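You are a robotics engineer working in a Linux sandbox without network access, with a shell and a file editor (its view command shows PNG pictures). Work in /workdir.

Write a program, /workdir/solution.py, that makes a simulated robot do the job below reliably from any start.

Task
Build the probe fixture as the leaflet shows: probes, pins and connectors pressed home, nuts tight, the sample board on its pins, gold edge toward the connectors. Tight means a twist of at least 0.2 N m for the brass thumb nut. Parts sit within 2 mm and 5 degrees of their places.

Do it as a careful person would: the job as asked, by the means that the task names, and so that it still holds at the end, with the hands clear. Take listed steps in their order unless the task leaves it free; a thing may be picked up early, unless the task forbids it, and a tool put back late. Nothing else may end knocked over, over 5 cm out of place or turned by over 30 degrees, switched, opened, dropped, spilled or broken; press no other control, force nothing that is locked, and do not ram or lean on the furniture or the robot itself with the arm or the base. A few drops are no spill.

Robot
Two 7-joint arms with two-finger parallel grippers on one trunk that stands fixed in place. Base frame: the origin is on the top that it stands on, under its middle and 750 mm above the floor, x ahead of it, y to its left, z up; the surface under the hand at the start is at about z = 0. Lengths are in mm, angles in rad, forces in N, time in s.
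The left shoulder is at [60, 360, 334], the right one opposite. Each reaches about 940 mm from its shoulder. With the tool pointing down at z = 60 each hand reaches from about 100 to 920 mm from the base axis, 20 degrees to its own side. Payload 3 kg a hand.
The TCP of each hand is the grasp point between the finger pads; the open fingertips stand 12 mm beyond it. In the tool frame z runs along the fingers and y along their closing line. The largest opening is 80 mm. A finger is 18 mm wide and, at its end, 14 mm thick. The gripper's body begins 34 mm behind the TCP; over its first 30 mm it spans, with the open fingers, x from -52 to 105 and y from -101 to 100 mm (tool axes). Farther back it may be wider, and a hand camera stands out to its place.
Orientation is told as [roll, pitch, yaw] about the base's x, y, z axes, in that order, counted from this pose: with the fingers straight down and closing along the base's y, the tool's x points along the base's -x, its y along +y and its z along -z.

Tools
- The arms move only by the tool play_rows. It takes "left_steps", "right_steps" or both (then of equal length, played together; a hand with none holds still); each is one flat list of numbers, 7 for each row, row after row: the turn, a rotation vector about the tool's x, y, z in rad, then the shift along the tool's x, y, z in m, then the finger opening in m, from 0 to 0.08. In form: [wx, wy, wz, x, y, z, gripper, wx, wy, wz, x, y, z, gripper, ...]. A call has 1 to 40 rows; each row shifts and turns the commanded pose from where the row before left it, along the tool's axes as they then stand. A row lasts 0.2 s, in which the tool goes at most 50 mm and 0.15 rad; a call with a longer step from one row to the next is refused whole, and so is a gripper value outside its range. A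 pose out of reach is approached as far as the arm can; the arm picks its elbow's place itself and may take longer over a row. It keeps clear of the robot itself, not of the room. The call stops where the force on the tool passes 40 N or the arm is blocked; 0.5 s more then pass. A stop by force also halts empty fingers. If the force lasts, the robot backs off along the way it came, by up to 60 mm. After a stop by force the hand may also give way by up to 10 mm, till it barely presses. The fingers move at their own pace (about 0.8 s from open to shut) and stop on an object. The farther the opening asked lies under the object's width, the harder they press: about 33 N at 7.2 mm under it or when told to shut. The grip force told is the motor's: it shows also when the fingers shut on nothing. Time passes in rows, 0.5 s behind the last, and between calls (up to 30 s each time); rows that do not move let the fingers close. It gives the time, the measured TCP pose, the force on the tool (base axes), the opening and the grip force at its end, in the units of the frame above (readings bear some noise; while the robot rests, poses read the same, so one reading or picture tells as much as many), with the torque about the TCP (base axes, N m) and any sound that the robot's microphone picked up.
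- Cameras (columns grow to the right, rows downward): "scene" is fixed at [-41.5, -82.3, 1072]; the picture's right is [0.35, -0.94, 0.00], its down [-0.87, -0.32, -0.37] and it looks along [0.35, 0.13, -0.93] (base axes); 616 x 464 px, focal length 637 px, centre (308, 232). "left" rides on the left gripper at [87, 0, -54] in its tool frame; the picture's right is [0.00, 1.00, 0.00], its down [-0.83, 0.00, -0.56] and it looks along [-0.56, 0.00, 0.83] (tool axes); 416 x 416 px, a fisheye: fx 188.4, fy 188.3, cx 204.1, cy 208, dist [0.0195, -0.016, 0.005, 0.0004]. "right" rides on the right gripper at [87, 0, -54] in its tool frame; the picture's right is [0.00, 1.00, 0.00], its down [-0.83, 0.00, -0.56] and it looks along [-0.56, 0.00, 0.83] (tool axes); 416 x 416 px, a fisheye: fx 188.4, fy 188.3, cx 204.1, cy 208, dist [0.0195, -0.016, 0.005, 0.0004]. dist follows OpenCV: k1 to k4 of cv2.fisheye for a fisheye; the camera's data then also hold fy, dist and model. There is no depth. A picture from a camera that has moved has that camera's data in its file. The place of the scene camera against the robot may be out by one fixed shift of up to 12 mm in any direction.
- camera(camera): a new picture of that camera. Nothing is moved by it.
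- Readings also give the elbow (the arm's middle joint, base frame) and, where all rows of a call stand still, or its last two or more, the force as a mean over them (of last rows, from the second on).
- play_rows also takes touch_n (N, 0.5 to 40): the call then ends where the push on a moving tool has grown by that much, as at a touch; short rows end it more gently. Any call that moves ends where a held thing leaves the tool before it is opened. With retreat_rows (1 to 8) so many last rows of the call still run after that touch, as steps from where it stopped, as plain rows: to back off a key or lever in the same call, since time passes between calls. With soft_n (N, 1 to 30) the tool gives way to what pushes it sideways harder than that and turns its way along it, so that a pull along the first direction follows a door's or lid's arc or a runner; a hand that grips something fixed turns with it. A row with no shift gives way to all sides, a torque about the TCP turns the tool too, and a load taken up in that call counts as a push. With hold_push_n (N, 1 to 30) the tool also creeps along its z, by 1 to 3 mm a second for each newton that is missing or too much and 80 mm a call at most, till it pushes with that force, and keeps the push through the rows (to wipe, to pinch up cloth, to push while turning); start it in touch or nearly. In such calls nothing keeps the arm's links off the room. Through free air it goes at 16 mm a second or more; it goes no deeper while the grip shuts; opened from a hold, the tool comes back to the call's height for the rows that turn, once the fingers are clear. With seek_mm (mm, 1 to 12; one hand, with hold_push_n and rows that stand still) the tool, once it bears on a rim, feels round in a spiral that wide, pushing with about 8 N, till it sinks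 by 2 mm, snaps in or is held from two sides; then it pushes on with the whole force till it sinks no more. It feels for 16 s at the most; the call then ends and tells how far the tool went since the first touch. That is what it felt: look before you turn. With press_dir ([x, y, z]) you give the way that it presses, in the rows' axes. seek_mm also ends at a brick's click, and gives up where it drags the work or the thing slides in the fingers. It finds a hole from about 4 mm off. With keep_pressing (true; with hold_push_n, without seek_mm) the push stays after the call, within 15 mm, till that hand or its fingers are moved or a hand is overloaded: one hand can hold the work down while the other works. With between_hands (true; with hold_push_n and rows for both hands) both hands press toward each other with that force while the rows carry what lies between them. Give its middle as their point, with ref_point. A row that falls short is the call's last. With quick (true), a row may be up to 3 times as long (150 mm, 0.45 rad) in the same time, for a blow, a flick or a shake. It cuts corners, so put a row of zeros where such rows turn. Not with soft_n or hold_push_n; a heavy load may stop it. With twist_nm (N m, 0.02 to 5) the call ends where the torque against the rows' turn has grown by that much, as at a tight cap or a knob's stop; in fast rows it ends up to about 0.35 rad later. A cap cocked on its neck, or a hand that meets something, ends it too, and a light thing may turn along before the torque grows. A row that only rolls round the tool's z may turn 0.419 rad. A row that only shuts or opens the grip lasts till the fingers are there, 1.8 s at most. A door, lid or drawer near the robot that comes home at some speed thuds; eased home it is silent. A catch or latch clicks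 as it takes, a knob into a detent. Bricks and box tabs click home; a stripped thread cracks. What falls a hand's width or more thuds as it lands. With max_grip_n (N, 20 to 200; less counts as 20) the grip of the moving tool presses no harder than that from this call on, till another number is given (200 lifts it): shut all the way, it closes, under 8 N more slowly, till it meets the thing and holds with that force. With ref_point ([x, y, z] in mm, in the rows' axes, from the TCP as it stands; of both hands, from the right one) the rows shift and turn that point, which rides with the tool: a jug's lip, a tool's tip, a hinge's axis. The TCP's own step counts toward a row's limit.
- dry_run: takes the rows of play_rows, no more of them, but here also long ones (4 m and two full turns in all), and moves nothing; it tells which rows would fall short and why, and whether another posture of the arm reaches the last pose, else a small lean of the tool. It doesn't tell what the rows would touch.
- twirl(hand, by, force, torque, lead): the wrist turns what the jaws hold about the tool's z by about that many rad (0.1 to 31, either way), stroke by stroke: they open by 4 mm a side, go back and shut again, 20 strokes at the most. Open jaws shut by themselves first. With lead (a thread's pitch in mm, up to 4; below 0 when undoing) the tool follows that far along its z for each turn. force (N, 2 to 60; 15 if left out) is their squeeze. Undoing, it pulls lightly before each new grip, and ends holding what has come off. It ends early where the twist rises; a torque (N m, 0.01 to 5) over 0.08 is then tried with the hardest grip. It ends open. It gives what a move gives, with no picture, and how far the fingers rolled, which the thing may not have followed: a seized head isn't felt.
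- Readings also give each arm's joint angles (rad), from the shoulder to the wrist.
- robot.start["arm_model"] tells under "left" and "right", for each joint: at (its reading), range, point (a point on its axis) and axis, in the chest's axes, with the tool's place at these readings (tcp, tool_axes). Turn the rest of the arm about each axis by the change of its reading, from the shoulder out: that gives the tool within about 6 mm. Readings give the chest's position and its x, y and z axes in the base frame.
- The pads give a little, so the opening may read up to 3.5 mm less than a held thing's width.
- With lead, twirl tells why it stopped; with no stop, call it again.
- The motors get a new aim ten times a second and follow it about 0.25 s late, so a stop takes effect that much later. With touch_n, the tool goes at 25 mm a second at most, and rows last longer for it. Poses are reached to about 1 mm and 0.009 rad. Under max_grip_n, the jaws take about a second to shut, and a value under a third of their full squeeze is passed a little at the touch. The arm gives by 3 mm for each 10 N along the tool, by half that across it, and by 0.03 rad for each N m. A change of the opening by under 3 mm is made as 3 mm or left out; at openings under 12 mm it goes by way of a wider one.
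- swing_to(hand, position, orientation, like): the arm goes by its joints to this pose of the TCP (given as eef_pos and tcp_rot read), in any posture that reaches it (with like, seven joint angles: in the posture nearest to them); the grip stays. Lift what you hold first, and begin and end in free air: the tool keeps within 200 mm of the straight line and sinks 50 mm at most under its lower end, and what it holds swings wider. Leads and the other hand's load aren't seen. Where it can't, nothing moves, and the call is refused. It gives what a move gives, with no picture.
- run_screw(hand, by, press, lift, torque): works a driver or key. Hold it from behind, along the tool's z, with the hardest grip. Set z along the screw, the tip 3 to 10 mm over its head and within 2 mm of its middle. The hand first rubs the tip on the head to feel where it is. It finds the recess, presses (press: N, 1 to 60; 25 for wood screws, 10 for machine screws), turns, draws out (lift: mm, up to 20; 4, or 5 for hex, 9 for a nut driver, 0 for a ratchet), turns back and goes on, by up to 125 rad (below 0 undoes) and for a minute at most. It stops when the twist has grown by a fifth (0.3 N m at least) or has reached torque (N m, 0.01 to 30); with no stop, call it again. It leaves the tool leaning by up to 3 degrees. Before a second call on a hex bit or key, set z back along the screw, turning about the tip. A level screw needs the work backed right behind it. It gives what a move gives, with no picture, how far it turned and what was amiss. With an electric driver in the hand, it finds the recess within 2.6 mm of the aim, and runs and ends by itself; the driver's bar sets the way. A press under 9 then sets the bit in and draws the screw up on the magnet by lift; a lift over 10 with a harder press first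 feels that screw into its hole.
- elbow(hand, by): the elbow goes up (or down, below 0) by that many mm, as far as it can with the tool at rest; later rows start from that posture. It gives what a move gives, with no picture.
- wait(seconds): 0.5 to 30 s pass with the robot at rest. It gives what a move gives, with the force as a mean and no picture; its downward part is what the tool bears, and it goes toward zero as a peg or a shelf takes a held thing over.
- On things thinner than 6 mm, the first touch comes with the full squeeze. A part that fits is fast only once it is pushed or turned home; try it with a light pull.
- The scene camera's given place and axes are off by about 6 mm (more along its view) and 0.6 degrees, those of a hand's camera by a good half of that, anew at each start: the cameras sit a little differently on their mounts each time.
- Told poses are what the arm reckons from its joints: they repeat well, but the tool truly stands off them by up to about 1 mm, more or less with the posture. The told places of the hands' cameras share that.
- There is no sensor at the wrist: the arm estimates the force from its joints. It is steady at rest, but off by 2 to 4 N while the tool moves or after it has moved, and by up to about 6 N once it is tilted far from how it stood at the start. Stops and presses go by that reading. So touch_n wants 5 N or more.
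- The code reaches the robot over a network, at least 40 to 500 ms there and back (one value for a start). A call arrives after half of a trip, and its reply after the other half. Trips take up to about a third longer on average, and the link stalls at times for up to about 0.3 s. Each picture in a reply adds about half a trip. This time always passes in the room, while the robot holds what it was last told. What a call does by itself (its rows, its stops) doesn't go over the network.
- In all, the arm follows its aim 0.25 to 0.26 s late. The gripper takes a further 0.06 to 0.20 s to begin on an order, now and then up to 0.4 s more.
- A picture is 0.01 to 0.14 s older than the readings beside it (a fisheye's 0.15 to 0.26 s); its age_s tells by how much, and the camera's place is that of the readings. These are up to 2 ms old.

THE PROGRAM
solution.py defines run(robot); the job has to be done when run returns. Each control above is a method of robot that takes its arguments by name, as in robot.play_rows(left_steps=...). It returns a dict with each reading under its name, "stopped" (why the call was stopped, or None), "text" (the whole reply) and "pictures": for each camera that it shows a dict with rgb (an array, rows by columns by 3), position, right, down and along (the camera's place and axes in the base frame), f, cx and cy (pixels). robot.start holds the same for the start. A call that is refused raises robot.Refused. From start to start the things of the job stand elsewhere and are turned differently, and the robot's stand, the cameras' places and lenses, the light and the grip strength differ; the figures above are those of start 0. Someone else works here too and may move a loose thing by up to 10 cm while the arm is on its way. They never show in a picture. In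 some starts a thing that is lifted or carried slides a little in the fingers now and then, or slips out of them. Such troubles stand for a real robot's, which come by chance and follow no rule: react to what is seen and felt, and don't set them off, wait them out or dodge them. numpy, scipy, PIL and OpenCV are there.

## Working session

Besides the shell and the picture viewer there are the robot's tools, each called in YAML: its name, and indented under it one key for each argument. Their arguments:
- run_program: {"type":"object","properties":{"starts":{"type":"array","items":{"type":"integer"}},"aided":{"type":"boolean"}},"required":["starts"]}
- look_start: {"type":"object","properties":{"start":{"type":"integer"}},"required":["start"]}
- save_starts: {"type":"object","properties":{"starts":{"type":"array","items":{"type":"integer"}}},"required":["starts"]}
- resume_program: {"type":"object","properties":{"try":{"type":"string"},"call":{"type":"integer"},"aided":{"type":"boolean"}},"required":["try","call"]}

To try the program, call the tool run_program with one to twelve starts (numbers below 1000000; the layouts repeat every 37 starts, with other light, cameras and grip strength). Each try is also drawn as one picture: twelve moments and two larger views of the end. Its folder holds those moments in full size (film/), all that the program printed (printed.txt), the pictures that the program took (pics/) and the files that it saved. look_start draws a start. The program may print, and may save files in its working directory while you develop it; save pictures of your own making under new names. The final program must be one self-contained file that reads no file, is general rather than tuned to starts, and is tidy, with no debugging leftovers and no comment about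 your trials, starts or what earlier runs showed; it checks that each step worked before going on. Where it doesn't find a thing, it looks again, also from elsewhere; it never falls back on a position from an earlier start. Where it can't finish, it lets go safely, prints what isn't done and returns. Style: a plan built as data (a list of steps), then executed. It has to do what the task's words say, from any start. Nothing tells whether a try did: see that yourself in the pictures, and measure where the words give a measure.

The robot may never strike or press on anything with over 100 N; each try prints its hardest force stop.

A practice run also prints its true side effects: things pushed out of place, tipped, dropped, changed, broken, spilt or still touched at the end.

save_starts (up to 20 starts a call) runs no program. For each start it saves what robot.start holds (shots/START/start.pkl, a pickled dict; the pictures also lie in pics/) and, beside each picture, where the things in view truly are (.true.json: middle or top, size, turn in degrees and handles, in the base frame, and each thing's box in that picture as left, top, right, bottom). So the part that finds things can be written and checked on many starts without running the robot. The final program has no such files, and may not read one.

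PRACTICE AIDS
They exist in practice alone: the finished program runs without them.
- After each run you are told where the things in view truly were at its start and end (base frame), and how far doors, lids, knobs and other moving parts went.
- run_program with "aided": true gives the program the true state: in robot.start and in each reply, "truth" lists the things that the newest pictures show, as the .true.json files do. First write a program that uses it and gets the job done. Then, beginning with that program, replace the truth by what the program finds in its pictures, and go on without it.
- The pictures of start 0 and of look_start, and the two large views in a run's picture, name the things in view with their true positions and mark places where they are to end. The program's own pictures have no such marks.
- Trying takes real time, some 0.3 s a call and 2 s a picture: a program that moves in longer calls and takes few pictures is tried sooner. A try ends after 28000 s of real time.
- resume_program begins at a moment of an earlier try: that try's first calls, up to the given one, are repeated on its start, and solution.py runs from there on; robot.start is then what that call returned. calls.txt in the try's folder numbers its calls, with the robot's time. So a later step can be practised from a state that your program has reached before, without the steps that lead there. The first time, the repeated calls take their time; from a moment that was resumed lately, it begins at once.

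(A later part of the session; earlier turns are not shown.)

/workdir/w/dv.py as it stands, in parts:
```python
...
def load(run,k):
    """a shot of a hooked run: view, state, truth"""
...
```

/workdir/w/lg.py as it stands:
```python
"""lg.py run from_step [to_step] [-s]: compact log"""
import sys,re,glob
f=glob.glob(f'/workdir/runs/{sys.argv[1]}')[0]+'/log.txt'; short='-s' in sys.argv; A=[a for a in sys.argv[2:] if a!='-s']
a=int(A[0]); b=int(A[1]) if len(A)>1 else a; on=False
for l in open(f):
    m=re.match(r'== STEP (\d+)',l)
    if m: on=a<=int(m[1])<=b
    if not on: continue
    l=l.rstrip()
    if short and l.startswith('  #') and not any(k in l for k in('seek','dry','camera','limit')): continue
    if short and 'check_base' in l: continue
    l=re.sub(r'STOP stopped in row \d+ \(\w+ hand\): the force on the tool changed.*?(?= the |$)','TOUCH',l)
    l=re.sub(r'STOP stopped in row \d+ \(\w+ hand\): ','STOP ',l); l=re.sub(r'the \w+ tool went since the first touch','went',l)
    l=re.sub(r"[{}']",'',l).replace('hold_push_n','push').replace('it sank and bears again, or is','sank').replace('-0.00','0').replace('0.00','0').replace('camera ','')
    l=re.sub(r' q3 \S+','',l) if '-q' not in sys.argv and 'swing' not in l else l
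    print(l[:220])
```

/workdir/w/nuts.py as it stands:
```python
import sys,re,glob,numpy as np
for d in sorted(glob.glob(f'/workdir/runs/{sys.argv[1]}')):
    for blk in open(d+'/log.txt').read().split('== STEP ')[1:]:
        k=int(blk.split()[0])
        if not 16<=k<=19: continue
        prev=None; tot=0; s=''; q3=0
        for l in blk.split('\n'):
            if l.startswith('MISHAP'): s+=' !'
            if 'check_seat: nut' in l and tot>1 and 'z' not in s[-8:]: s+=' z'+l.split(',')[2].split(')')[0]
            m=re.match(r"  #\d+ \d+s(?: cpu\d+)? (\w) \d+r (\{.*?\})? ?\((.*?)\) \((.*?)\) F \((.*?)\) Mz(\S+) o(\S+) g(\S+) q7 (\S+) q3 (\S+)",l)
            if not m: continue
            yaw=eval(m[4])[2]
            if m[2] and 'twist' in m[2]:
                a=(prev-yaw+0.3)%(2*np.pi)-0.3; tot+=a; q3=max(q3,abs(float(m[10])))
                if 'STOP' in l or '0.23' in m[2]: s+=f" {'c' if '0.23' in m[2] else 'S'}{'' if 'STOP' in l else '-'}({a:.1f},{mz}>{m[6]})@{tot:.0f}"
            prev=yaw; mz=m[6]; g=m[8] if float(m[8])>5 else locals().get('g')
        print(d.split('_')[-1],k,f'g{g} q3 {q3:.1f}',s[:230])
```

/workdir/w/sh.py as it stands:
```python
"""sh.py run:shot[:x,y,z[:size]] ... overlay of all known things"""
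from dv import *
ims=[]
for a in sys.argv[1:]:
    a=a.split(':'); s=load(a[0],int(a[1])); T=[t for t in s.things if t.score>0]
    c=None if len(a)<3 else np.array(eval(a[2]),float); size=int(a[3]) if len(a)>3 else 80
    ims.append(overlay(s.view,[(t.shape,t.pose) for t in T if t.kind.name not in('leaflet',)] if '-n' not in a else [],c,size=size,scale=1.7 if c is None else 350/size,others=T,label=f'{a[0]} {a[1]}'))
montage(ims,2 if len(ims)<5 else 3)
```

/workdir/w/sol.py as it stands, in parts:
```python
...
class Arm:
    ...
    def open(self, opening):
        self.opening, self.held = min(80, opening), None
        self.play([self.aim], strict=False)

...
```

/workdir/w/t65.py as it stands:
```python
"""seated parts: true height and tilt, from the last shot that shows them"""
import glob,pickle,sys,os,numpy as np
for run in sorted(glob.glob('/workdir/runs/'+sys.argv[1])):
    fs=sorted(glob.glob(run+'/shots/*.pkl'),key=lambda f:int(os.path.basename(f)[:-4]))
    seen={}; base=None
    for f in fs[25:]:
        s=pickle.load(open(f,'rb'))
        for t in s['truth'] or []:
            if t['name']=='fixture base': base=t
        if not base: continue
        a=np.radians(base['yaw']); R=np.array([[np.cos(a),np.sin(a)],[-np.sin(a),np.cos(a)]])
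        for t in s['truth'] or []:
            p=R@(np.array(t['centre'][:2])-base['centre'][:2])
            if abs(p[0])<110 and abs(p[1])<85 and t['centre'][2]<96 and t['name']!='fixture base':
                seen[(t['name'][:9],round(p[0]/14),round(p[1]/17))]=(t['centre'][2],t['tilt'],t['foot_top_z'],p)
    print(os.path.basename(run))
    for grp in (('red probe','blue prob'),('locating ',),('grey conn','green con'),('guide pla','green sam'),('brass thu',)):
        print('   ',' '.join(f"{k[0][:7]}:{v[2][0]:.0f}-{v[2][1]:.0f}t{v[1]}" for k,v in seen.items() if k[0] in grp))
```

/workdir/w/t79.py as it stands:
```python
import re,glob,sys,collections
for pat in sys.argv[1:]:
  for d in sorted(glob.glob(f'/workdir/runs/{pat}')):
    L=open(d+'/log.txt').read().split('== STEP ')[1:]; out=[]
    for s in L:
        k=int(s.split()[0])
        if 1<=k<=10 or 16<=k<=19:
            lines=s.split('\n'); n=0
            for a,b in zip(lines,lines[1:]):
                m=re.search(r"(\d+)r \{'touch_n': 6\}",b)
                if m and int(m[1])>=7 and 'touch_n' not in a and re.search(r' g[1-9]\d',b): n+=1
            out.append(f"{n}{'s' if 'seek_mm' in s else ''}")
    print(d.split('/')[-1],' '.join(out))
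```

run_program:
  starts: [15,16,18,19,21,22,25,27]
  aided: true

```text
start 15: the program ran to its end; ended at 1727 s after 823 calls; force stops 4, the hardest at 40 N; side effects: none; picture: runs/032_start15/film.png
truly, at the start (base frame, mm): fixture base middle [315.0, 115.0, 40.0], turned -90.0 degrees; white spacer middle [381.0, -60.0, 22.0], turned -90.0 degrees; white spacer middle [381.0, -110.0, 22.0], turned -90.0 degrees; white spacer middle [381.0, -160.0, 22.0], turned -90.0 degrees; white spacer middle [381.0, -210.0, 22.0], turned -90.0 degrees; guide plate middle [235.0, 476.0, 24.0], turned -178.0 degrees; green sample board middle [322.0, 318.0, 28.0], turned 7.0 degrees; red probe middle [243.0, -160.0, 32.0], turned -90.0 degrees; blue probe middle [243.0, -60.0, 32.0], turned -90.0 degrees; red probe middle [289.0, -160.0, 32.0], turned -90.0 degrees; blue probe middle [243.0, -110.0, 32.0], turned -90.0 degrees; blue probe middle [289.0, -110.0, 32.0], turned -90.0 degrees; red probe middle [289.0, -60.0, 32.0], turned -90.0 degrees; locating pin middle [243.0, -210.0, 38.0], turned -90.0 degrees; locating pin middle [289.0, -210.0, 38.0], turned -90.0 degrees; grey connector middle [427.0, -90.0, 25.0], turned -90.0 degrees
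truly, at the end (base frame, mm): fixture base middle [315.0, 114.0, 40.0], turned -90.0 degrees; white spacer middle [372.0, 28.0, 48.0], turned -29.0 degrees; white spacer middle [297.0, 28.0, 48.0], turned -59.0 degrees; white spacer middle [297.0, 201.0, 48.0], turned 1.0 degrees; guide plate middle [335.0, 115.0, 72.0], turned 90.0 degrees; green sample board middle [335.0, 115.0, 92.0], turned -90.0 degrees; locating pin middle [335.0, 170.0, 65.0], turned -45.0 degrees; locating pin middle [334.0, 59.0, 65.0], turned -39.0 degrees; grey connector middle [249.0, 160.0, 51.0], turned -90.0 degrees; green connector middle [249.0, 70.0, 51.0], turned 90.0 degrees; brass thumb nut middle [297.0, 201.0, 76.0], turned -35.0 degrees; brass thumb nut middle [372.0, 28.0, 76.0], turned -48.0 degrees; brass thumb nut middle [296.0, 29.0, 76.0], turned -26.0 degrees; brass thumb nut middle [373.0, 200.0, 76.0], turned -25.0 degrees; yellow t-shirt middle [432.0, 689.0, 43.0], its own corners (two of the hem, then the upper outer ends) [[309.0, 697.0, 6.0], [446.0, 707.0, 5.0], [326.0, 587.0, 8.0], [350.0, 754.0, 5.0]], the middle of its top edge [565.0, 670.0, 13.0], 13% lying open; laundry tote middle [434.0, 684.0, 38.0], turned -88.0 degrees
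the plate at (0, 20): the left arm was stopped on its way.
the plate at (0, 20): the fingers didn't get hold of the plate.
the plate at (0, 20): the left arm was stopped on its way.
the plate at (0, 20): the left arm was stopped on its way.
the plate at (0, 20): the left arm was stopped on its way.
the plate at (0, 20): the base doesn't seem to be where it was.
The fixture is built.

start 16: the program ran to its end; ended at 1656 s after 781 calls; force stops 0; side effects: none; picture: runs/032_start16/film.png
truly, at the start (base frame, mm): fixture base middle [271.0, 163.0, 40.0], turned 161.0 degrees; white spacer middle [192.0, -151.0, 8.0], turned -97.0 degrees; white spacer middle [415.0, -87.0, 22.0], turned 155.0 degrees; white spacer middle [394.0, -25.0, 22.0], turned 92.0 degrees; white spacer middle [381.0, -160.0, 22.0], turned -90.0 degrees; guide plate middle [323.0, 494.0, 27.0], turned -1.0 degrees; green sample board middle [320.0, 383.0, 28.0], turned -1.0 degrees; red probe middle [243.0, -110.0, 32.0], turned -90.0 degrees; blue probe middle [243.0, -10.0, 32.0], turned -90.0 degrees; red probe middle [289.0, -110.0, 32.0], turned -90.0 degrees; blue probe middle [243.0, -60.0, 32.0], turned -90.0 degrees; blue probe middle [289.0, -60.0, 32.0], turned -90.0 degrees; red probe middle [289.0, -10.0, 32.0], turned -90.0 degrees; locating pin middle [243.0, -160.0, 38.0], turned -90.0 degrees; locating pin middle [289.0, -160.0, 38.0], turned -90.0 degrees; grey connector middle [427.0, -40.0, 25.0], turned -90.0 degrees
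truly, at the end (base frame, mm): fixture base middle [271.0, 162.0, 40.0], turned 161.0 degrees; white spacer middle [334.0, 79.0, 49.0], turned 146.0 degrees; guide plate middle [264.0, 142.0, 72.0], turned -19.0 degrees; green sample board middle [264.0, 143.0, 92.0], turned 161.0 degrees; locating pin middle [317.0, 125.0, 65.0], turned 28.0 degrees; grey connector middle [335.0, 210.0, 51.0], turned -19.0 degrees; green connector middle [250.0, 239.0, 51.0], turned -19.0 degrees; brass thumb nut middle [171.0, 135.0, 76.0], turned -36.0 degrees; brass thumb nut middle [195.0, 207.0, 76.0], turned -91.0 degrees; brass thumb nut middle [358.0, 151.0, 76.0], turned -21.0 degrees; brass thumb nut middle [333.0, 79.0, 76.0], turned -44.0 degrees; yellow t-shirt middle [412.0, 730.0, 43.0], its own corners (two of the hem, then the upper outer ends) [[290.0, 741.0, 6.0], [428.0, 747.0, 5.0], [303.0, 631.0, 9.0], [333.0, 797.0, 5.0]], the middle of its top edge [545.0, 706.0, 13.0], 13% lying open; laundry tote middle [415.0, 725.0, 38.0], turned -90.0 degrees; plate holder middle [322.0, 449.0, 10.0], turned -91.0 degrees
the green connector at (45, -66): the green connector was laid where it can be gripped better.
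The fixture is built.

start 18: the program ran to its end; ended at 1318 s after 729 calls; force stops 1, the hardest at 40 N; side effects: none; picture: runs/032_start18/film.png
truly, at the start (base frame, mm): fixture base middle [248.0, 64.0, 40.0], turned -165.0 degrees; white spacer middle [425.0, -190.0, 22.0], turned -172.0 degrees; white spacer middle [391.0, -216.0, 22.0], turned 65.0 degrees; white spacer middle [442.0, -309.0, 8.0], turned 24.0 degrees; white spacer middle [381.0, -260.0, 22.0], turned -90.0 degrees; guide plate middle [333.0, 394.0, 27.0], turned -13.0 degrees; green sample board middle [325.0, 249.0, 28.0], turned 0.0 degrees; red probe middle [243.0, -210.0, 32.0], turned -90.0 degrees; blue probe middle [243.0, -110.0, 32.0], turned -90.0 degrees; red probe middle [289.0, -210.0, 32.0], turned -90.0 degrees; blue probe middle [243.0, -160.0, 32.0], turned -90.0 degrees; blue probe middle [289.0, -160.0, 32.0], turned -90.0 degrees; red probe middle [289.0, -110.0, 32.0], turned -90.0 degrees; locating pin middle [243.0, -260.0, 38.0], turned -90.0 degrees; locating pin middle [289.0, -260.0, 38.0], turned -90.0 degrees; grey connector middle [387.0, -131.0, 21.0], turned 143.0 degrees
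truly, at the end (base frame, mm): fixture base middle [248.0, 66.0, 40.0], turned -166.0 degrees; white spacer middle [346.0, 31.0, 49.0], turned -121.0 degrees; guide plate middle [254.0, 48.0, 72.0], turned -166.0 degrees; green sample board middle [253.0, 47.0, 92.0], turned -165.0 degrees; red probe middle [230.0, 23.0, 59.0], turned -107.0 degrees; blue probe middle [249.0, 63.0, 59.0], turned -135.0 degrees; red probe middle [222.0, 56.0, 59.0], turned -75.0 degrees; blue probe middle [284.0, 37.0, 59.0], turned -46.0 degrees; blue probe middle [257.0, 30.0, 59.0], turned -73.0 degrees; red probe middle [276.0, 70.0, 59.0], turned -29.0 degrees; locating pin middle [307.0, 61.0, 65.0], turned -122.0 degrees; locating pin middle [199.0, 33.0, 65.0], turned -134.0 degrees; grey connector middle [275.0, 141.0, 51.0], turned -166.0 degrees; green connector middle [188.0, 119.0, 51.0], turned 14.0 degrees; brass thumb nut middle [327.0, 105.0, 76.0], turned -46.0 degrees; brass thumb nut middle [346.0, 31.0, 76.0], turned -25.0 degrees
the spacer at (-86, 58): the fingers didn't get hold of the spacer.
The fixture is built.

start 19: the program ran to its end; ended at 1341 s after 755 calls; force stops 0; side effects: none; picture: runs/032_start19/film.png
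truly, at the start (base frame, mm): fixture base middle [315.0, 215.0, 40.0], turned -90.0 degrees; white spacer middle [382.0, 40.0, 22.0], turned -92.0 degrees; white spacer middle [414.0, -155.0, 8.0], turned -2.0 degrees; white spacer middle [396.0, -55.0, 22.0], turned 9.0 degrees; white spacer middle [378.0, -110.0, 22.0], turned -92.0 degrees; guide plate middle [278.0, 559.0, 26.0], turned 175.0 degrees; green sample board middle [318.0, 399.0, 28.0], turned -7.0 degrees; red probe middle [242.0, -56.0, 32.0], turned -92.0 degrees; blue probe middle [244.0, 44.0, 32.0], turned -92.0 degrees; red probe middle [288.0, -57.0, 32.0], turned -92.0 degrees; blue probe middle [243.0, -6.0, 32.0], turned -92.0 degrees; blue probe middle [289.0, -7.0, 32.0], turned -92.0 degrees; red probe middle [290.0, 43.0, 32.0], turned -92.0 degrees; locating pin middle [240.0, -106.0, 38.0], turned -92.0 degrees; locating pin middle [286.0, -107.0, 38.0], turned -92.0 degrees; grey connector middle [401.0, -4.0, 25.0], turned 1.0 degrees
truly, at the end (base frame, mm): fixture base middle [314.0, 215.0, 40.0], turned -90.0 degrees; white spacer middle [373.0, 301.0, 49.0], turned -105.0 degrees; white spacer middle [372.0, 129.0, 49.0], turned -121.0 degrees; guide plate middle [334.0, 216.0, 72.0], turned 90.0 degrees; green sample board middle [335.0, 216.0, 92.0], turned -91.0 degrees; locating pin middle [334.0, 159.0, 65.0], turned -105.0 degrees; locating pin middle [335.0, 271.0, 65.0], turned -144.0 degrees; grey connector middle [248.0, 260.0, 51.0], turned 90.0 degrees; green connector middle [248.0, 170.0, 51.0], turned -90.0 degrees; brass thumb nut middle [296.0, 301.0, 76.0], turned -48.0 degrees; brass thumb nut middle [296.0, 129.0, 76.0], turned -27.0 degrees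; brass thumb nut middle [372.0, 129.0, 76.0], turned -8.0 degrees; brass thumb nut middle [372.0, 301.0, 76.0], turned -9.0 degrees; yellow t-shirt middle [412.0, 780.0, 43.0], its own corners (two of the hem, then the upper outer ends) [[290.0, 791.0, 6.0], [428.0, 797.0, 5.0], [303.0, 681.0, 9.0], [333.0, 847.0, 5.0]], the middle of its top edge [545.0, 756.0, 13.0], 13% lying open; laundry tote middle [415.0, 775.0, 38.0], turned -90.0 degrees; plate holder middle [326.0, 464.0, 10.0], turned -97.0 degrees
the blue probe at (-28, 37): the blue probe slipped out of the fingers.
the spacer at (86, -18): the spacer doesn't seem to be where it was.
The left arm keeps its posture: it found no way there; nothing moved
The fixture is built.

start 21: the program ran to its end; ended at 1264 s after 720 calls; force stops 0; side effects: none; picture: runs/032_start21/film.png
truly, at the start (base frame, mm): fixture base middle [221.0, 30.0, 40.0], turned 174.0 degrees; white spacer middle [393.0, -169.0, 22.0], turned -13.0 degrees; white spacer middle [424.0, -280.0, 22.0], turned 35.0 degrees; white spacer middle [376.0, -209.0, 22.0], turned -90.0 degrees; white spacer middle [376.0, -259.0, 22.0], turned -90.0 degrees; guide plate middle [335.0, 373.0, 26.0], turned -169.0 degrees; green sample board middle [283.0, 249.0, 28.0], turned 4.0 degrees; red probe middle [238.0, -208.0, 32.0], turned -90.0 degrees; blue probe middle [239.0, -108.0, 32.0], turned -90.0 degrees; red probe middle [284.0, -208.0, 32.0], turned -90.0 degrees; blue probe middle [239.0, -158.0, 32.0], turned -90.0 degrees; blue probe middle [285.0, -158.0, 32.0], turned -90.0 degrees; red probe middle [285.0, -108.0, 32.0], turned -90.0 degrees; locating pin middle [238.0, -258.0, 38.0], turned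 -90.0 degrees; locating pin middle [284.0, -258.0, 38.0], turned -90.0 degrees; grey connector middle [443.0, -93.0, 21.0], turned 57.0 degrees
truly, at the end (base frame, mm): fixture base middle [220.0, 31.0, 40.0], turned 173.0 degrees; white spacer middle [299.0, -37.0, 48.0], turned 86.0 degrees; guide plate middle [218.0, 11.0, 72.0], turned -7.0 degrees; green sample board middle [219.0, 12.0, 92.0], turned 173.0 degrees; red probe middle [188.0, -3.0, 59.0], turned -116.0 degrees; blue probe middle [220.0, 28.0, 59.0], turned -156.0 degrees; red probe middle [192.0, 31.0, 59.0], turned -70.0 degrees; blue probe middle [244.0, -9.0, 59.0], turned -69.0 degrees; blue probe middle [216.0, -6.0, 59.0], turned -108.0 degrees; red probe middle [248.0, 24.0, 59.0], turned -61.0 degrees; locating pin middle [163.0, 18.0, 65.0], turned -157.0 degrees; locating pin middle [274.0, 5.0, 65.0], turned -101.0 degrees; grey connector middle [273.0, 91.0, 51.0], turned -6.0 degrees; green connector middle [183.0, 101.0, 51.0], turned -7.0 degrees; brass thumb nut middle [308.0, 39.0, 76.0], turned -71.0 degrees; brass thumb nut middle [128.0, -17.0, 76.0], turned -154.0 degrees
the plate at (0, 20): the base doesn't seem to be where it was.
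The fixture is built.

start 22: the program ran to its end; ended at 1460 s after 811 calls; force stops 0; side effects: none; picture: runs/032_start22/film.png
truly, at the start (base frame, mm): fixture base middle [343.0, 177.0, 40.0], turned -174.0 degrees; white spacer middle [381.0, -10.0, 22.0], turned -90.0 degrees; white spacer middle [372.0, -89.0, 22.0], turned -20.0 degrees; white spacer middle [447.0, -33.0, 22.0], turned -78.0 degrees; white spacer middle [341.0, -124.0, 22.0], turned 61.0 degrees; guide plate middle [276.0, 493.0, 26.0], turned 169.0 degrees; green sample board middle [331.0, 352.0, 28.0], turned -2.0 degrees; red probe middle [243.0, -110.0, 32.0], turned -90.0 degrees; blue probe middle [243.0, -10.0, 32.0], turned -90.0 degrees; red probe middle [289.0, -110.0, 32.0], turned -90.0 degrees; blue probe middle [243.0, -60.0, 32.0], turned -90.0 degrees; blue probe middle [289.0, -60.0, 32.0], turned -90.0 degrees; red probe middle [289.0, -10.0, 32.0], turned -90.0 degrees; locating pin middle [243.0, -160.0, 38.0], turned -90.0 degrees; locating pin middle [289.0, -160.0, 38.0], turned -90.0 degrees; grey connector middle [330.0, -165.0, 21.0], turned -27.0 degrees
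truly, at the end (base frame, mm): fixture base middle [344.0, 178.0, 40.0], turned -174.0 degrees; white spacer middle [435.0, 129.0, 48.0], turned -142.0 degrees; guide plate middle [346.0, 159.0, 72.0], turned -175.0 degrees; green sample board middle [346.0, 159.0, 92.0], turned -174.0 degrees; locating pin middle [401.0, 164.0, 65.0], turned 51.0 degrees; locating pin middle [290.0, 153.0, 65.0], turned -67.0 degrees; grey connector middle [382.0, 248.0, 51.0], turned 5.0 degrees; green connector middle [293.0, 239.0, 51.0], turned -174.0 degrees; brass thumb nut middle [427.0, 204.0, 76.0], turned 12.0 degrees; brass thumb nut middle [435.0, 129.0, 76.0], turned -18.0 degrees; brass thumb nut middle [264.0, 112.0, 76.0], turned -146.0 degrees; brass thumb nut middle [256.0, 188.0, 76.0], turned 15.0 degrees; laundry tote middle [415.0, 725.0, 38.0], turned -90.0 degrees
the nut at (-86, -18): the nut slipped out of the fingers.
the nut at (-86, -18): the fingers didn't get hold of the nut.
The fixture is built.

start 25: the program ran to its end; ended at 1491 s after 717 calls; force stops 0; side effects: none; picture: runs/032_start25/film.png
truly, at the start (base frame, mm): fixture base middle [264.0, 140.0, 40.0], turned 175.0 degrees; white spacer middle [381.0, -10.0, 22.0], turned -90.0 degrees; white spacer middle [397.0, -154.0, 22.0], turned 10.0 degrees; white spacer middle [430.0, -179.0, 22.0], turned -158.0 degrees; white spacer middle [374.0, -207.0, 8.0], turned 177.0 degrees; guide plate middle [241.0, 512.0, 23.0], turned -177.0 degrees; green sample board middle [327.0, 379.0, 28.0], turned -5.0 degrees; red probe middle [243.0, -110.0, 32.0], turned -90.0 degrees; blue probe middle [243.0, -10.0, 32.0], turned -90.0 degrees; red probe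 middle [289.0, -110.0, 32.0], turned -90.0 degrees; blue probe middle [243.0, -60.0, 32.0], turned -90.0 degrees; blue probe middle [289.0, -60.0, 32.0], turned -90.0 degrees; red probe middle [289.0, -10.0, 32.0], turned -90.0 degrees; locating pin middle [243.0, -160.0, 38.0], turned -90.0 degrees; locating pin middle [289.0, -160.0, 38.0], turned -90.0 degrees; grey connector middle [427.0, -40.0, 25.0], turned -90.0 degrees
truly, at the end (base frame, mm): fixture base middle [264.0, 139.0, 40.0], turned 175.0 degrees; white spacer middle [180.0, 164.0, 48.0], turned -121.0 degrees; white spacer middle [351.0, 150.0, 48.0], turned -180.0 degrees; white spacer middle [345.0, 74.0, 48.0], turned 146.0 degrees; guide plate middle [262.0, 119.0, 72.0], turned 176.0 degrees; green sample board middle [261.0, 118.0, 92.0], turned 175.0 degrees; locating pin middle [318.0, 114.0, 65.0], turned 39.0 degrees; locating pin middle [206.0, 123.0, 65.0], turned -5.0 degrees; grey connector middle [314.0, 201.0, 51.0], turned -5.0 degrees; green connector middle [224.0, 208.0, 51.0], turned -4.0 degrees; brass thumb nut middle [173.0, 88.0, 76.0], turned -39.0 degrees; brass thumb nut middle [179.0, 164.0, 76.0], turned -3.0 degrees; brass thumb nut middle [351.0, 150.0, 76.0], turned 141.0 degrees; brass thumb nut middle [345.0, 74.0, 76.0], turned -110.0 degrees; yellow t-shirt middle [412.0, 730.0, 43.0], its own corners (two of the hem, then the upper outer ends) [[290.0, 741.0, 6.0], [428.0, 747.0, 5.0], [303.0, 631.0, 9.0], [333.0, 797.0, 5.0]], the middle of its top edge [545.0, 706.0, 13.0], 13% lying open; laundry tote middle [415.0, 725.0, 38.0], turned -90.0 degrees
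The fixture is built.

start 27: the program ran to its end; ended at 1689 s after 848 calls; force stops 0; side effects: none; picture: runs/032_start27/film.png
truly, at the start (base frame, mm): fixture base middle [324.0, 184.0, 40.0], turned -11.0 degrees; white spacer middle [381.0, -10.0, 22.0], turned -90.0 degrees; white spacer middle [381.0, -60.0, 22.0], turned -90.0 degrees; white spacer middle [380.0, -173.0, 22.0], turned -114.0 degrees; white spacer middle [444.0, -118.0, 22.0], turned 143.0 degrees; guide plate middle [325.0, 497.0, 27.0], turned -5.0 degrees; green sample board middle [316.0, 387.0, 28.0], turned -5.0 degrees; red probe middle [243.0, -110.0, 32.0], turned -90.0 degrees; blue probe middle [243.0, -10.0, 32.0], turned -90.0 degrees; red probe middle [289.0, -110.0, 32.0], turned -90.0 degrees; blue probe middle [243.0, -60.0, 32.0], turned -90.0 degrees; blue probe middle [289.0, -60.0, 32.0], turned -90.0 degrees; red probe middle [289.0, -10.0, 32.0], turned -90.0 degrees; locating pin middle [243.0, -160.0, 38.0], turned -90.0 degrees; locating pin middle [289.0, -160.0, 38.0], turned -90.0 degrees; grey connector middle [458.0, -77.0, 12.0], turned -165.0 degrees
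truly, at the end (base frame, mm): fixture base middle [324.0, 184.0, 40.0], turned -10.0 degrees; white spacer middle [405.0, 150.0, 49.0], turned -96.0 degrees; guide plate middle [327.0, 203.0, 72.0], turned -10.0 degrees; green sample board middle [326.0, 202.0, 92.0], turned -10.0 degrees; locating pin middle [382.0, 193.0, 65.0], turned 20.0 degrees; locating pin middle [272.0, 213.0, 65.0], turned 50.0 degrees; grey connector middle [268.0, 127.0, 51.0], turned 170.0 degrees; green connector middle [357.0, 110.0, 51.0], turned 169.0 degrees; brass thumb nut middle [406.0, 150.0, 76.0], turned -82.0 degrees; brass thumb nut middle [419.0, 225.0, 76.0], turned -30.0 degrees; brass thumb nut middle [236.0, 181.0, 76.0], turned -10.0 degrees; brass thumb nut middle [250.0, 256.0, 76.0], turned -40.0 degrees; yellow t-shirt middle [412.0, 730.0, 43.0], its own corners (two of the hem, then the upper outer ends) [[290.0, 741.0, 6.0], [428.0, 747.0, 5.0], [303.0, 631.0, 9.0], [333.0, 797.0, 5.0]], the middle of its top edge [545.0, 706.0, 13.0], 13% lying open; laundry tote middle [415.0, 725.0, 38.0], turned -90.0 degrees; plate holder middle [321.0, 452.0, 10.0], turned -95.0 degrees
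the green connector at (45, -66): the green connector was laid where it can be gripped better.
the spacer at (-86, -18): the spacer slipped out of the fingers.
the nut at (86, 58): the nut slipped out of the fingers.
The fixture is built.
```

```bash
cd /workdir/w; export OMP_NUM_THREADS=1; python3 t65.py '032*'; python3 nuts.py '032*'; python3 t79.py '032*'; python3 lg.py 032_start15 15 | cut -c1-200 | head -120
```

```text
032_start15
    red pro:37-83t1 red pro:36-82t0 red pro:36-82t0 blue pr:36-82t0 blue pr:36-82t0 blue pr:36-82t0
    locatin:36-94t0 locatin:36-94t0
    grey co:37-65t0
    guide p:63-82t0 green s:83-101t1
    
032_start16
    red pro:36-82t0 red pro:36-82t0 red pro:36-82t0 blue pr:36-82t0 blue pr:36-82t0 blue pr:36-82t0
    locatin:36-94t0 locatin:36-94t0
    grey co:37-65t0 green c:37-65t0
    guide p:63-82t0 green s:83-101t0
    brass t:69-84t0
032_start18
    red pro:36-82t0 red pro:36-82t0 red pro:36-82t0 blue pr:36-82t0 blue pr:36-82t0 blue pr:36-82t0
    locatin:36-94t0 locatin:36-94t0
    grey co:37-65t0 green c:37-65t0
    guide p:63-82t0 green s:83-101t0
    
032_start19
    red pro:36-82t0 red pro:36-82t0 red pro:36-82t0 blue pr:36-82t0 blue pr:36-82t0 blue pr:36-82t0
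    locatin:36-94t1 locatin:36-94t1
    grey co:37-65t1 green c:37-65t0
    guide p:63-82t0 green s:82-101t1
    
032_start21
    red pro:36-82t0 red pro:36-82t0 red pro:36-82t0 blue pr:36-82t0 blue pr:36-82t0 blue pr:36-82t0
    locatin:36-94t1 locatin:36-94t2
    grey co:37-65t0
    guide p:63-82t0 green s:83-101t0
    
032_start22
    red pro:36-82t0 red pro:36-82t0 red pro:36-82t0 blue pr:36-82t0 blue pr:36-82t0 blue pr:36-82t0
    locatin:36-94t1 locatin:36-94t1
    grey co:37-65t0
    guide p:63-82t0 green s:83-101t0
    
032_start25
    red pro:36-82t0 red pro:36-82t0 red pro:36-82t0 blue pr:36-82t0 blue pr:36-82t0 blue pr:36-82t0
    locatin:36-94t0 locatin:36-94t1
    grey co:37-65t0
    guide p:63-82t0 green s:83-101t1
    
032_start27
    red pro:36-82t0 red pro:36-82t0 red pro:36-82t0 blue pr:36-82t0 blue pr:36-82t0 blue pr:36-82t0
    locatin:36-94t2 locatin:36-94t2
    grey co:37-65t0
    guide p:63-82t0 green s:83-101t1
    
start15 16 g30 q3 0.6  S(1.2,0.01>0.19)@36 c(0.1,-0.26>-0.06)@36 c(0.1,-0.18>-0.11)@37
start15 17 g30 q3 0.4  S(0.1,0.01>0.01)@35 c(0.0,-0.18>-0.14)@35 c(0.1,-0.15>-0.09)@35
start15 18 g29 q3 0.5  S(1.5,-0.18>-0.22)@8 c-(0.6,0.04>0.01)@8 S(1.2,-0.07>-0.15)@35 c(0.2,0.00>0.03)@35 c-(0.6,-0.01>-0.12)@36 S(1.3,-0.13>0.24)@37 c(0.1,-0.14>-0.01)@37 c-(0.6,0.14>-0.03)@38 S(0.3,-0.11>-0.03)@38 c-(0.6,0.13>0.12)@39 c(0.2,-0.14>-0.
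start15 19 g29 q3 2.1  S(3.2,0.00>0.13)@10 c-(0.6,-0.02>-0.10)@10 S(0.9,0.00>-0.17)@37 c(0.2,-0.17>0.03)@37 c(0.2,-0.01>-0.04)@37
start16 16 g39 q3 2.2  S(0.1,-0.01>0.05)@35 c(0.1,0.09>-0.16)@35 c(0.1,0.04>-0.03)@36
start16 17 g37 q3 0.4  S(2.8,-0.12>-0.07)@35 c(0.1,0.00>-0.19)@35 c(0.1,-0.08>-0.18)@35
start16 18 g38 q3 0.5  S(1.9,-0.04>0.05)@38 c(0.0,-0.15>-0.30)@38 c(0.0,0.00>-0.22)@38
start16 19 g38 q3 0.4  S(3.1,-0.10>-0.23)@35 c(0.0,-0.18>-0.03)@35 c(0.0,-0.03>-0.06)@35
start18 16 g44 q3 2.3  S(2.9,-0.05>-0.20)@35 c(0.1,-0.09>-0.32)@35 c(0.0,-0.05>-0.28)@35
start18 17 g44 q3 0.7  S(3.1,-0.14>-0.36)@35 c(0.0,-0.08>-0.25)@35 c(0.0,-0.08>-0.22)@35
start18 18 g44 q3 0.6  S(1.3,-0.08>-0.12)@37 c(0.3,-0.27>-0.06)@37 c(0.3,0.20>-0.24)@37
start18 19 g44 q3 0.8  S(3.0,-0.12>-0.24)@35 c(0.0,-0.03>-0.06)@35 c(0.0,-0.01>-0.01)@35
start19 16 g40 q3 0.6  S(2.6,-0.13>-0.07)@35 c(0.1,-0.18>-0.02)@35 c(0.1,-0.06>-0.08)@35
start19 17 g41 q3 0.5  S(3.0,0.03>-0.28)@35 c(0.0,0.03>-0.09)@35 c(0.0,0.03>-0.08)@35
start19 18 g41 q3 0.3  S(2.8,-0.03>-0.11)@35 c(0.2,-0.16>-0.33)@35 c(0.3,-0.12>-0.11)@35
start19 19 g41 q3 0.7  S(2.8,-0.07>0.09)@35 c(0.2,-0.14>-0.20)@35 c(0.2,0.02>-0.25)@35
start21 16 g39 q3 0.7  S(3.0,-0.17>-0.07)@35 c(0.1,-0.18>-0.07)@35 c(0.0,-0.06>-0.17)@35
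start21 17 g38 q3 0.8  S(1.1,-0.13>-0.05)@36 c(0.1,-0.26>-0.37)@36 c(0.1,-0.25>-0.35)@37
start21 18 g39 q3 0.7  S(0.3,-0.22>0.27)@36 c(0.3,-0.14>-0.08)@36 c(0.0,-0.03>-0.07)@36
start21 19 g40 q3 0.7  S(3.2,-0.13>-0.30)@35 c(0.1,-0.23>-0.44)@35 c(0.0,-0.26>-0.43)@35
start22 16 g29 q3 0.7  ! ! S(0.1,-0.05>0.12)@35 c(0.0,-0.01>-0.04)@35 c(0.1,-0.07>-0.01)@35
start22 17 g29 q3 0.5  S(3.0,-0.06>0.12)@35 c(0.5,0.12>-0.07)@35 c(0.5,0.15>0.16)@36
start22 18 g29 q3 0.6  S(1.3,-0.04>0.25)@40 c-(0.6,0.11>0.12)@40 S(0.9,0.04>0.09)@41 c(0.2,-0.15>-0.19)@41 c-(0.6,0.19>0.05)@42 c(0.2,0.02>-0.02)@42 c(0.3,0.05>0.19)@43 c(0.3,0.05>-0.09)@43
start22 19 g29 q3 0.6  S(1.2,0.05>0.21)@36 c(0.1,-0.08>0.04)@37 c-(0.6,0.11>0.10)@37 S(0.2,0.10>0.12)@37 c(0.1,0.00>0.00)@37 c(0.1,0.14>0.03)@38
start25 16 g37 q3 2.2  S(3.1,0.06>-0.18)@35 c(0.0,-0.12>0.04)@35 c(0.5,-0.05>-0.10)@36
start25 17 g37 q3 0.5  S(2.8,-0.14>0.05)@35 c(0.1,-0.06>-0.29)@35 c(0.1,-0.16>-0.33)@35
start25 18 g37 q3 0.3  S(3.2,-0.03>-0.31)@35 c(0.0,-0.06>-0.27)@35 c(0.0,-0.10>-0.21)@35
start25 19 g37 q3 0.7  S(3.2,-0.03>-0.19)@35 c(0.1,-0.14>-0.38)@35 c(0.0,-0.10>-0.28)@35
start27 16 g32 q3 0.8  S(2.4,-0.22>0.08)@17 c-(0.6,-0.10>-0.04)@17 S(0.3,-0.32>-0.16)@23 c(0.4,-0.18>-0.05)@23 c-(0.6,-0.07>-0.15)@24 S(1.2,-0.23>0.24)@37 c(0.2,-0.09>-0.20)@37 c(0.2,-0.35>-0.33)@37
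start27 17 g32 q3 0.5  ! S(2.8,-0.30>-0.09)@22 c(0.5,-0.20>0.02)@22 c-(0.6,-0.13>-0.09)@23 S(1.4,-0.23>-0.13)@34 c(0.4,-0.21>0.18)@34 c-(0.6,-0.02>-0.12)@35 S(0.3,-0.35>0.07)@35 c(0.2,-0.25>-0.23)@36 c(0.3,-0.04>-0.18)@36
start27 18 g32 q3 0.5  S(0.8,0.00>-0.08)@36 c(0.1,-0.31>-0.39)@36 c(0.1,-0.23>-0.18)@36
start27 19 g31 q3 0.7  S(1.2,-0.31>0.08)@3 c-(0.6,-0.03>-0.31)@4 S(2.1,-0.28>-0.22)@37 c(0.1,-0.22>-0.36)@37 c(0.1,-0.20>-0.46)@37
032_start15 15s 2s 1 1 1 1 1 1 2 2 2 1 2 1
032_start16 1 1 4 3 4 2 1 1 2 3 2 1 2 2
032_start18 1 3 1 1 1 1 1 1 2 2 2 3 2 2
032_start19 2 2 1 2 1 4 4 1 3s 2 2 2 1 1
032_start21 2 5 3 1 3 1 1 1 2 2 2 2 1 1
032_start22 1 1 1 1 1 2 4 10s 3s 2 1 2 1 2
032_start25 1 4s 2 1 1 1 1 3 2s 2 2 1 2 2
032_start27 1 1 1 2 1 2s 1 1 3s 3 1 2 1 2
== STEP 15 the plate at (0, 20) after call 406 at 785s
WAY 13.5 plate (234.5,475.1,25.6) t16.1 y1.8 | l c11.3 g0.8 w10 t22 z23 play13 | l c1.4 g0.8 w10 t15 z84 play7
  #408 794s r 34r  (259.8,-740.1,340.4) (0,0,0) F (-0,0,-1) Mz-0.19 o23.9 g0 q7 -0.76
  #410 799s l 15r  (247.3,537.7,93.7) (-0.29,0.26,-0.04) F (1,-0,4) Mz-0.04 o23.1 g0 q7 -0.76 STOP the force on the tool passed
MISHAP the left arm was stopped on its way
WAY 14.6 plate (234.5,475.1,25.6) t16.1 y1.8 | l c11.5 g1.6 w10 t34 z50 play13 | l c1.5 g1.6 w10 t30 z85 play7
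  #412 803s l 12r  (262.9,448.8,95.9) (-0.33,0.51,-0.13) F (0,-1,0) Mz0.02 o23.3 g0 q7 -0.50
  #413 803s left shot 80
   grasp: plate 0.78 (235.3,475.7,25.4) t16.2 y-178.2 TRUE (235,476,24) t16 y-178
  #414 806s l 4r touch_n: 6 (252.9,444.0,78.4) (-0.32,0.51,-0.13) F (1,-0,1) Mz0.02 o23.3 g0 q7 -0.50
  #415 807s l 5r touch_n: 6 (252.9,444.0,78.4) (-0.32,0.51,-0.13) F (-0,-2,2) Mz-0.23 o23.3 g0 q7 -0.50 TOUCH
  #416 808s l 5r touch_n: 6 (252.9,444.0,78.3) (-0.32,0.50,-0.13) F (1,-2,1) Mz-0.08 o23.3 g0 q7 -0.50 TOUCH
  #417 810s l 1r  (253.2,444.1,78.6) (-0.33,0.51,-0.13) F (1,-2,1) Mz-0.22 o23.3 g0 q7 -0.50
  #418 811s l 3r  (263.1,449.8,94.1) (-0.33,0.51,-0.13) F (0,-0,0) Mz-0.06 o23.3 g0 q7 -0.51
MISHAP the fingers didnt get hold of the plate
  #420 815s l 14r  (260.4,742.9,336.5) (-0.01,0.01,0) F (1,-1,0) Mz-0.10 o23.3 g0 q7 -0.94
DO hunt
  #422 820s l 12r  (264.6,488.8,148.3) (-0.01,0.36,0.52) F (1,-1,-0) Mz-0.06 o80.0 g0 q7 -0.01
  #423 820s left shot 81
  #425 823s l 6r  (259.0,487.6,201.5) (-0.01,0.36,0.52) F (1,0,-0) Mz-0.05 o80.0 g0 q7 -0.02
  #426 823s left shot 82
NOTE plate 0.63 (234.3,475.1,25.2) t16.7 y1.7 TRUE (235,476,24) t16 y-178
WAY 19.3 plate (234.3,475.1,25.2) t16.7 y1.7 | l c14.8 g2.4 w10 t47 z24 play13 | l c2.2 g2.4 w10 t45 z85 play7
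  #428 829s l 16r  (271.8,535.1,93.5) (-0.42,0.76,-0.26) F (0,-2,0) Mz-0.09 o22.9 g1 q7 -0.52 STOP the force on the tool passed
MISHAP the left arm was stopped on its way
WAY 20.0 plate (234.3,475.1,25.2) t16.7 y1.7 | l c11.5 g7.8 w43 t32 z23 play13 | l c0.7 g7.8 w43 t15 z84 play7
  #430 837s l 28r  (232.6,550.6,84.3) (0,0.56,1.59) F (0,0,1) Mz0.06 o55.6 g0 q7 0.22 STOP the force on the tool passed
MISHAP the left arm was stopped on its way
WAY 20.1 plate (234.3,475.1,25.2) t16.7 y1.7 | l c11.4 g7.8 w43 t32 z23 play13 | l c0.9 g7.8 w43 t15 z84 play7
  #432 845s l 32r  (231.7,550.0,84.4) (0.01,-0.56,-1.54) F (1,-0,-0) Mz0.13 o55.9 g0 q7 -2.92 STOP the force on the tool passed
MISHAP the left arm was stopped on its way
  #434 850s l 21r  (261.2,740.1,339.9) (0,0,0) F (1,-0,0) Mz0.02 o55.9 g0 q7 -0.95
WAY 20.7 plate (234.3,475.1,25.2) t16.7 y1.7 | l c10.5 g8.6 w43 t47 z50 play13 | l c1.6 g8.6 w43 t30 z85 play7
  #436 857s l 25r  (235.0,475.8,87.1) (-0.01,-0.82,-1.54) F (2,-2,-1) Mz-0.18 o55.9 g0 q7 -3.00
  #437 857s left shot 83
   grasp: plate 0.59 (235.1,476.3,25.0) t16.3 y-178.3 TRUE (235,476,24) t16 y-178
  #438 860s l 4r touch_n: 6 (235.3,460.1,71.8) (0,-0.81,-1.54) F (1,-2,-2) Mz0.11 o55.9 g0 q7 -3.09
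  #439 862s l 5r touch_n: 6 (235.8,436.7,49.4) (0,-0.81,-1.54) F (2,-1,-2) Mz0.02 o55.9 g0 q7 -3.20
  #440 864s l 1r  (236.6,436.4,49.5) (0,-0.81,-1.54) F (1,-0,-2) Mz0 o43.9 g29 q7 -3.20
  #441 866s l 6r  (260.8,451.5,78.8) (0,-0.81,-1.54) F (1,-2,-5) Mz-0.09 o43.9 g29 q7 -3.02
  #442 868s l 2r  (260.4,451.9,159.6) (0,-0.81,-1.54) F (2,-3,-5) Mz0.02 o43.9 g29 q7 -2.55
  #443 869s l swing_to hand: left, position: [260.33302197063085, 452.0845909492534, 160.0], orientation: [00743453114504522, -0.8085001295366568, -1.5411858123190487], like: [-0.4308560813228408, -0.
  #445 876s l 25r  (159.4,115.2,160.2) (0,-0.53,-3.14) F (0,-0,-3) Mz0.10 o43.9 g29 q7 -2.66
  #446 876s left shot 84
HOLD (204.8,115.0,148.5) t0.0 y90.0 TRUE (204,115,147) t0 y90 tcp in part (0.2,45.4,20.7) lean (30.2,0.1) best 0.42
   check_base: base 0 (314.9,115.0,39.5) t0.0 y-90.1 TRUE (315,115,40) t0 y-90
   check_base: base 0 (307.5,118.0,39.5) t0.0 y-88.8 TRUE (315,115,40) t0 y-90
   check_base: base 0 (307.4,117.9,39.5) t0.0 y-89.2 TRUE (315,115,40) t0 y-90
MISHAP the base doesnt seem to be where it was
DO hunt
  #448 886s l 36r  (259.8,740.2,340.2) (0,0,0) F (-0,-0,-2) Mz0.03 o43.9 g29 q7 -0.99
  #449 888s r 1r  (259.9,-740.1,340.3) (0,0,0) F (-0,-0,-1) Mz-0.22 o80.0 g0 q7 -0.76
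  #450 890s r swing_to hand: right, position: [260.0, -740.0, 340.1], orientation: [0.0, 0.0, 0.0], like: [-1.0863183977578734, -0.529, -0.0, 2.419, -0.401, 1.141, -1.086318397757874] (260.1,-740.1,34
  #452 898s r 32r  (304.8,109.7,150.0) (0,0,0.52) F (0,2,-0) Mz-0.06 o80.0 g0 q7 0.91
  #453 898s right shot 85
  #454 899s r 1r  (305.0,109.3,159.4) (0,0,0.52) F (1,1,-2) Mz-0.02 o80.0 g0 q7 0.89
  #455 901s r swing_to hand: right, position: [305.4416926825097, 109.5103971224043, 160.0], orientation: [0.0, 0.0, 0.5235987755982988], like: [1.089106213931511, 0.361, 0.0, 2.274, -0.461, 0.703, 0.
  #457 906s r 17r  (320.1,105.9,150.1) (0.01,0,2.09) F (-1,1,0) Mz0.09 o80.0 g0 q7 -0.89
  #458 906s right shot 86
NOTE base 0.50 (315.2,114.4,39.7) t0.0 y-90.2 TRUE (315,115,40) t0 y-90
  #460 917s r 32r  (260.0,-739.6,339.8) (0,0,0) F (0,2,-0) Mz-0.20 o80.0 g0 q7 -0.93
  #462 926s l 36r  (160.0,115.0,160.2) (0,-0.53,3.14) F (1,-1,-2) Mz-0.09 o43.9 g29 q7 -2.66
  #463 926s left shot 87
HOLD (205.1,114.6,148.4) t0.2 y89.8 TRUE (204,115,146) t1 y90 tcp in part (0.3,45.1,20.7) lean (30.0,0.3) best 0.44
   check_base: base 0 (315.2,114.4,39.5) t0.0 y-90.2 TRUE (315,115,40) t0 y-90
   check_base: base 0 (308.3,112.3,39.5) t0.0 y-90.1 TRUE (315,115,40) t0 y-90
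   check_base: base 0 (308.3,112.8,39.5) t0.0 y-89.7 TRUE (315,115,40) t0 y-90
  #464 928s l 4r  (290.3,115.2,160.0) (0,-0.53,3.14) F (-0,-1,-3) Mz0.10 o43.9 g29 q7 -2.74
  #465 930s l 3r  (290.3,114.8,124.3) (0,-0.53,3.14) F (0,-1,-3) Mz0.07 o43.9 g29 q7 -2.77
  #466 930s left shot 88
HOLD (335.3,114.2,112.5) t0.3 y89.7 TRUE (335,115,111) t1 y90 tcp in part (0.4,45.1,20.7) lean (29.9,0.3) best 0.51
  #467 933s l 3r  (289.6,115.1,117.6) (0.01,-0.52,3.14) F (0,-1,-2) Mz0.04 o43.9 g28 q7 -2.78
  #468 936s l 10r touch_n: 6 (290.1,114.9,86.3) (0,-0.52,3.14) F (0,-0,-2) Mz0.16 o43.9 g29 q7 -2.81 TOUCH
  #469 937s l 1r  (290.2,114.9,86.3) (0.01,-0.52,3.14) F (0,-0,-0) Mz0.15 o50.8 g0 q7 -2.81
  #470 939s l 4r  (290.3,114.8,135.6) (0.01,-0.52,3.14) F (0,-0,-0) Mz-0.15 o50.8 g0 q7 -2.77
  #471 939s left shot 89
   check_base: base 0 (315.7,114.1,39.5) t0.0 y-90.3 TRUE (315,115,40) t0 y-90
   check_base: base 0 (312.2,114.3,39.5) t0.0 y-88.3 TRUE (315,115,40) t0 y-90
   check_base: base 0 (311.3,113.9,39.5) t0.0 y-87.7 TRUE (315,115,40) t0 y-90
   as_seen: plate 0.57 (335.3,114.4,73.9) t0.4 y89.7 TRUE (335,115,73) t0 y90
   as_seen: plate 0.42 (335.5,114.7,75.1) t0.6 y89.7 TRUE (335,115,73) t0 y90
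   as_seen: plate 0.12 (335.3,114.6,79.8) t0.1 y89.8 TRUE (335,115,73) t0 y90
```

```bash
cd /workdir/w; python3 sh.py 032_start15:80 032_start15:81 032_start15:83 032_start15:84 032_start15:89 032_start15:6; cat ../runs/032_start15/calls.txt | sed -n 408,412p | cut -c1-300; python3 - <<'E'
from dv import *
s=load('032_start15',81)
for u in s.truth: print(u)
S=pickle.load(open('/workdir/runs/032_start15/states/15.pkl','rb')); b=S['bulky']; print(len(b)); k=b[:,1]>400; print(b[k].min(0),b[k].max(0))
E
```

```text
408 794.5 s play_rows
409 794.9 s dry_run
410 799.1 s play_rows
411 799.9 s dry_run
412 803.2 s play_rows
{'name': 'fixture base', 'centre': [315.0, 115.0, 40.0], 'size': [230.0, 170.0, 79.0], 'yaw': -90.0, 'tilt': 0, 'foot_top_z': [0.0, 79.0]}
{'name': 'white spacer', 'centre': [372.0, 29.0, 49.0], 'size': [17.0, 17.0, 29.0], 'yaw': -29.0, 'tilt': 0, 'foot_top_z': [34.0, 63.0]}
{'name': 'white spacer', 'centre': [297.0, 29.0, 49.0], 'size': [17.0, 17.0, 29.0], 'yaw': -59.0, 'tilt': 0, 'foot_top_z': [34.0, 63.0]}
{'name': 'white spacer', 'centre': [373.0, 201.0, 49.0], 'size': [17.0, 17.0, 29.0], 'yaw': -49.0, 'tilt': 0, 'foot_top_z': [34.0, 63.0]}
{'name': 'white spacer', 'centre': [297.0, 201.0, 49.0], 'size': [17.0, 17.0, 29.0], 'yaw': 2.0, 'tilt': 0, 'foot_top_z': [34.0, 63.0]}
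{'name': 'guide plate', 'centre': [235.0, 476.0, 24.0], 'size': [204.0, 104.0, 19.0], 'yaw': -178.0, 'tilt': 16, 'foot_top_z': [0.0, 48.0]}
{'name': 'green sample board', 'centre': [322.0, 318.0, 28.0], 'size': [136.0, 56.0, 18.0], 'yaw': 7.0, 'tilt': 0, 'foot_top_z': [19.0, 37.0]}
{'name': 'red probe', 'centre': [318.0, 87.0, 59.0], 'size': [11.0, 11.0, 46.0], 'yaw': -135.0, 'tilt': 0, 'foot_top_z': [36.0, 82.0]}
{'name': 'blue probe', 'centre': [318.0, 115.0, 59.0], 'size': [11.0, 11.0, 46.0], 'yaw': -77.0, 'tilt': 0, 'foot_top_z': [36.0, 82.0]}
{'name': 'red probe', 'centre': [352.0, 87.0, 59.0], 'size': [11.0, 11.0, 46.0], 'yaw': 2.0, 'tilt': 0, 'foot_top_z': [36.0, 82.0]}
{'name': 'blue probe', 'centre': [352.0, 143.0, 59.0], 'size': [11.0, 11.0, 46.0], 'yaw': -95.0, 'tilt': 0, 'foot_top_z': [36.0, 82.0]}
{'name': 'blue probe', 'centre': [352.0, 115.0, 59.0], 'size': [11.0, 11.0, 46.0], 'yaw': -12.0, 'tilt': 0, 'foot_top_z': [36.0, 82.0]}
{'name': 'red probe', 'centre': [318.0, 143.0, 60.0], 'size': [11.0, 11.0, 46.0], 'yaw': -120.0, 'tilt': 0, 'foot_top_z': [37.0, 83.0]}
{'name': 'locating pin', 'centre': [335.0, 171.0, 65.0], 'size': [12.0, 12.0, 58.0], 'yaw': -45.0, 'tilt': 0, 'foot_top_z': [36.0, 94.0]}
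{'name': 'locating pin', 'centre': [335.0, 59.0, 65.0], 'size': [12.0, 12.0, 58.0], 'yaw': -39.0, 'tilt': 0, 'foot_top_z': [36.0, 94.0]}
{'name': 'grey connector', 'centre': [249.0, 160.0, 51.0], 'size': [44.0, 13.0, 28.0], 'yaw': -90.0, 'tilt': 0, 'foot_top_z': [37.0, 65.0]}
5087
[260.07462687 532.71276596  45.        ] [616.04477612 796.0106383  115.        ]
```

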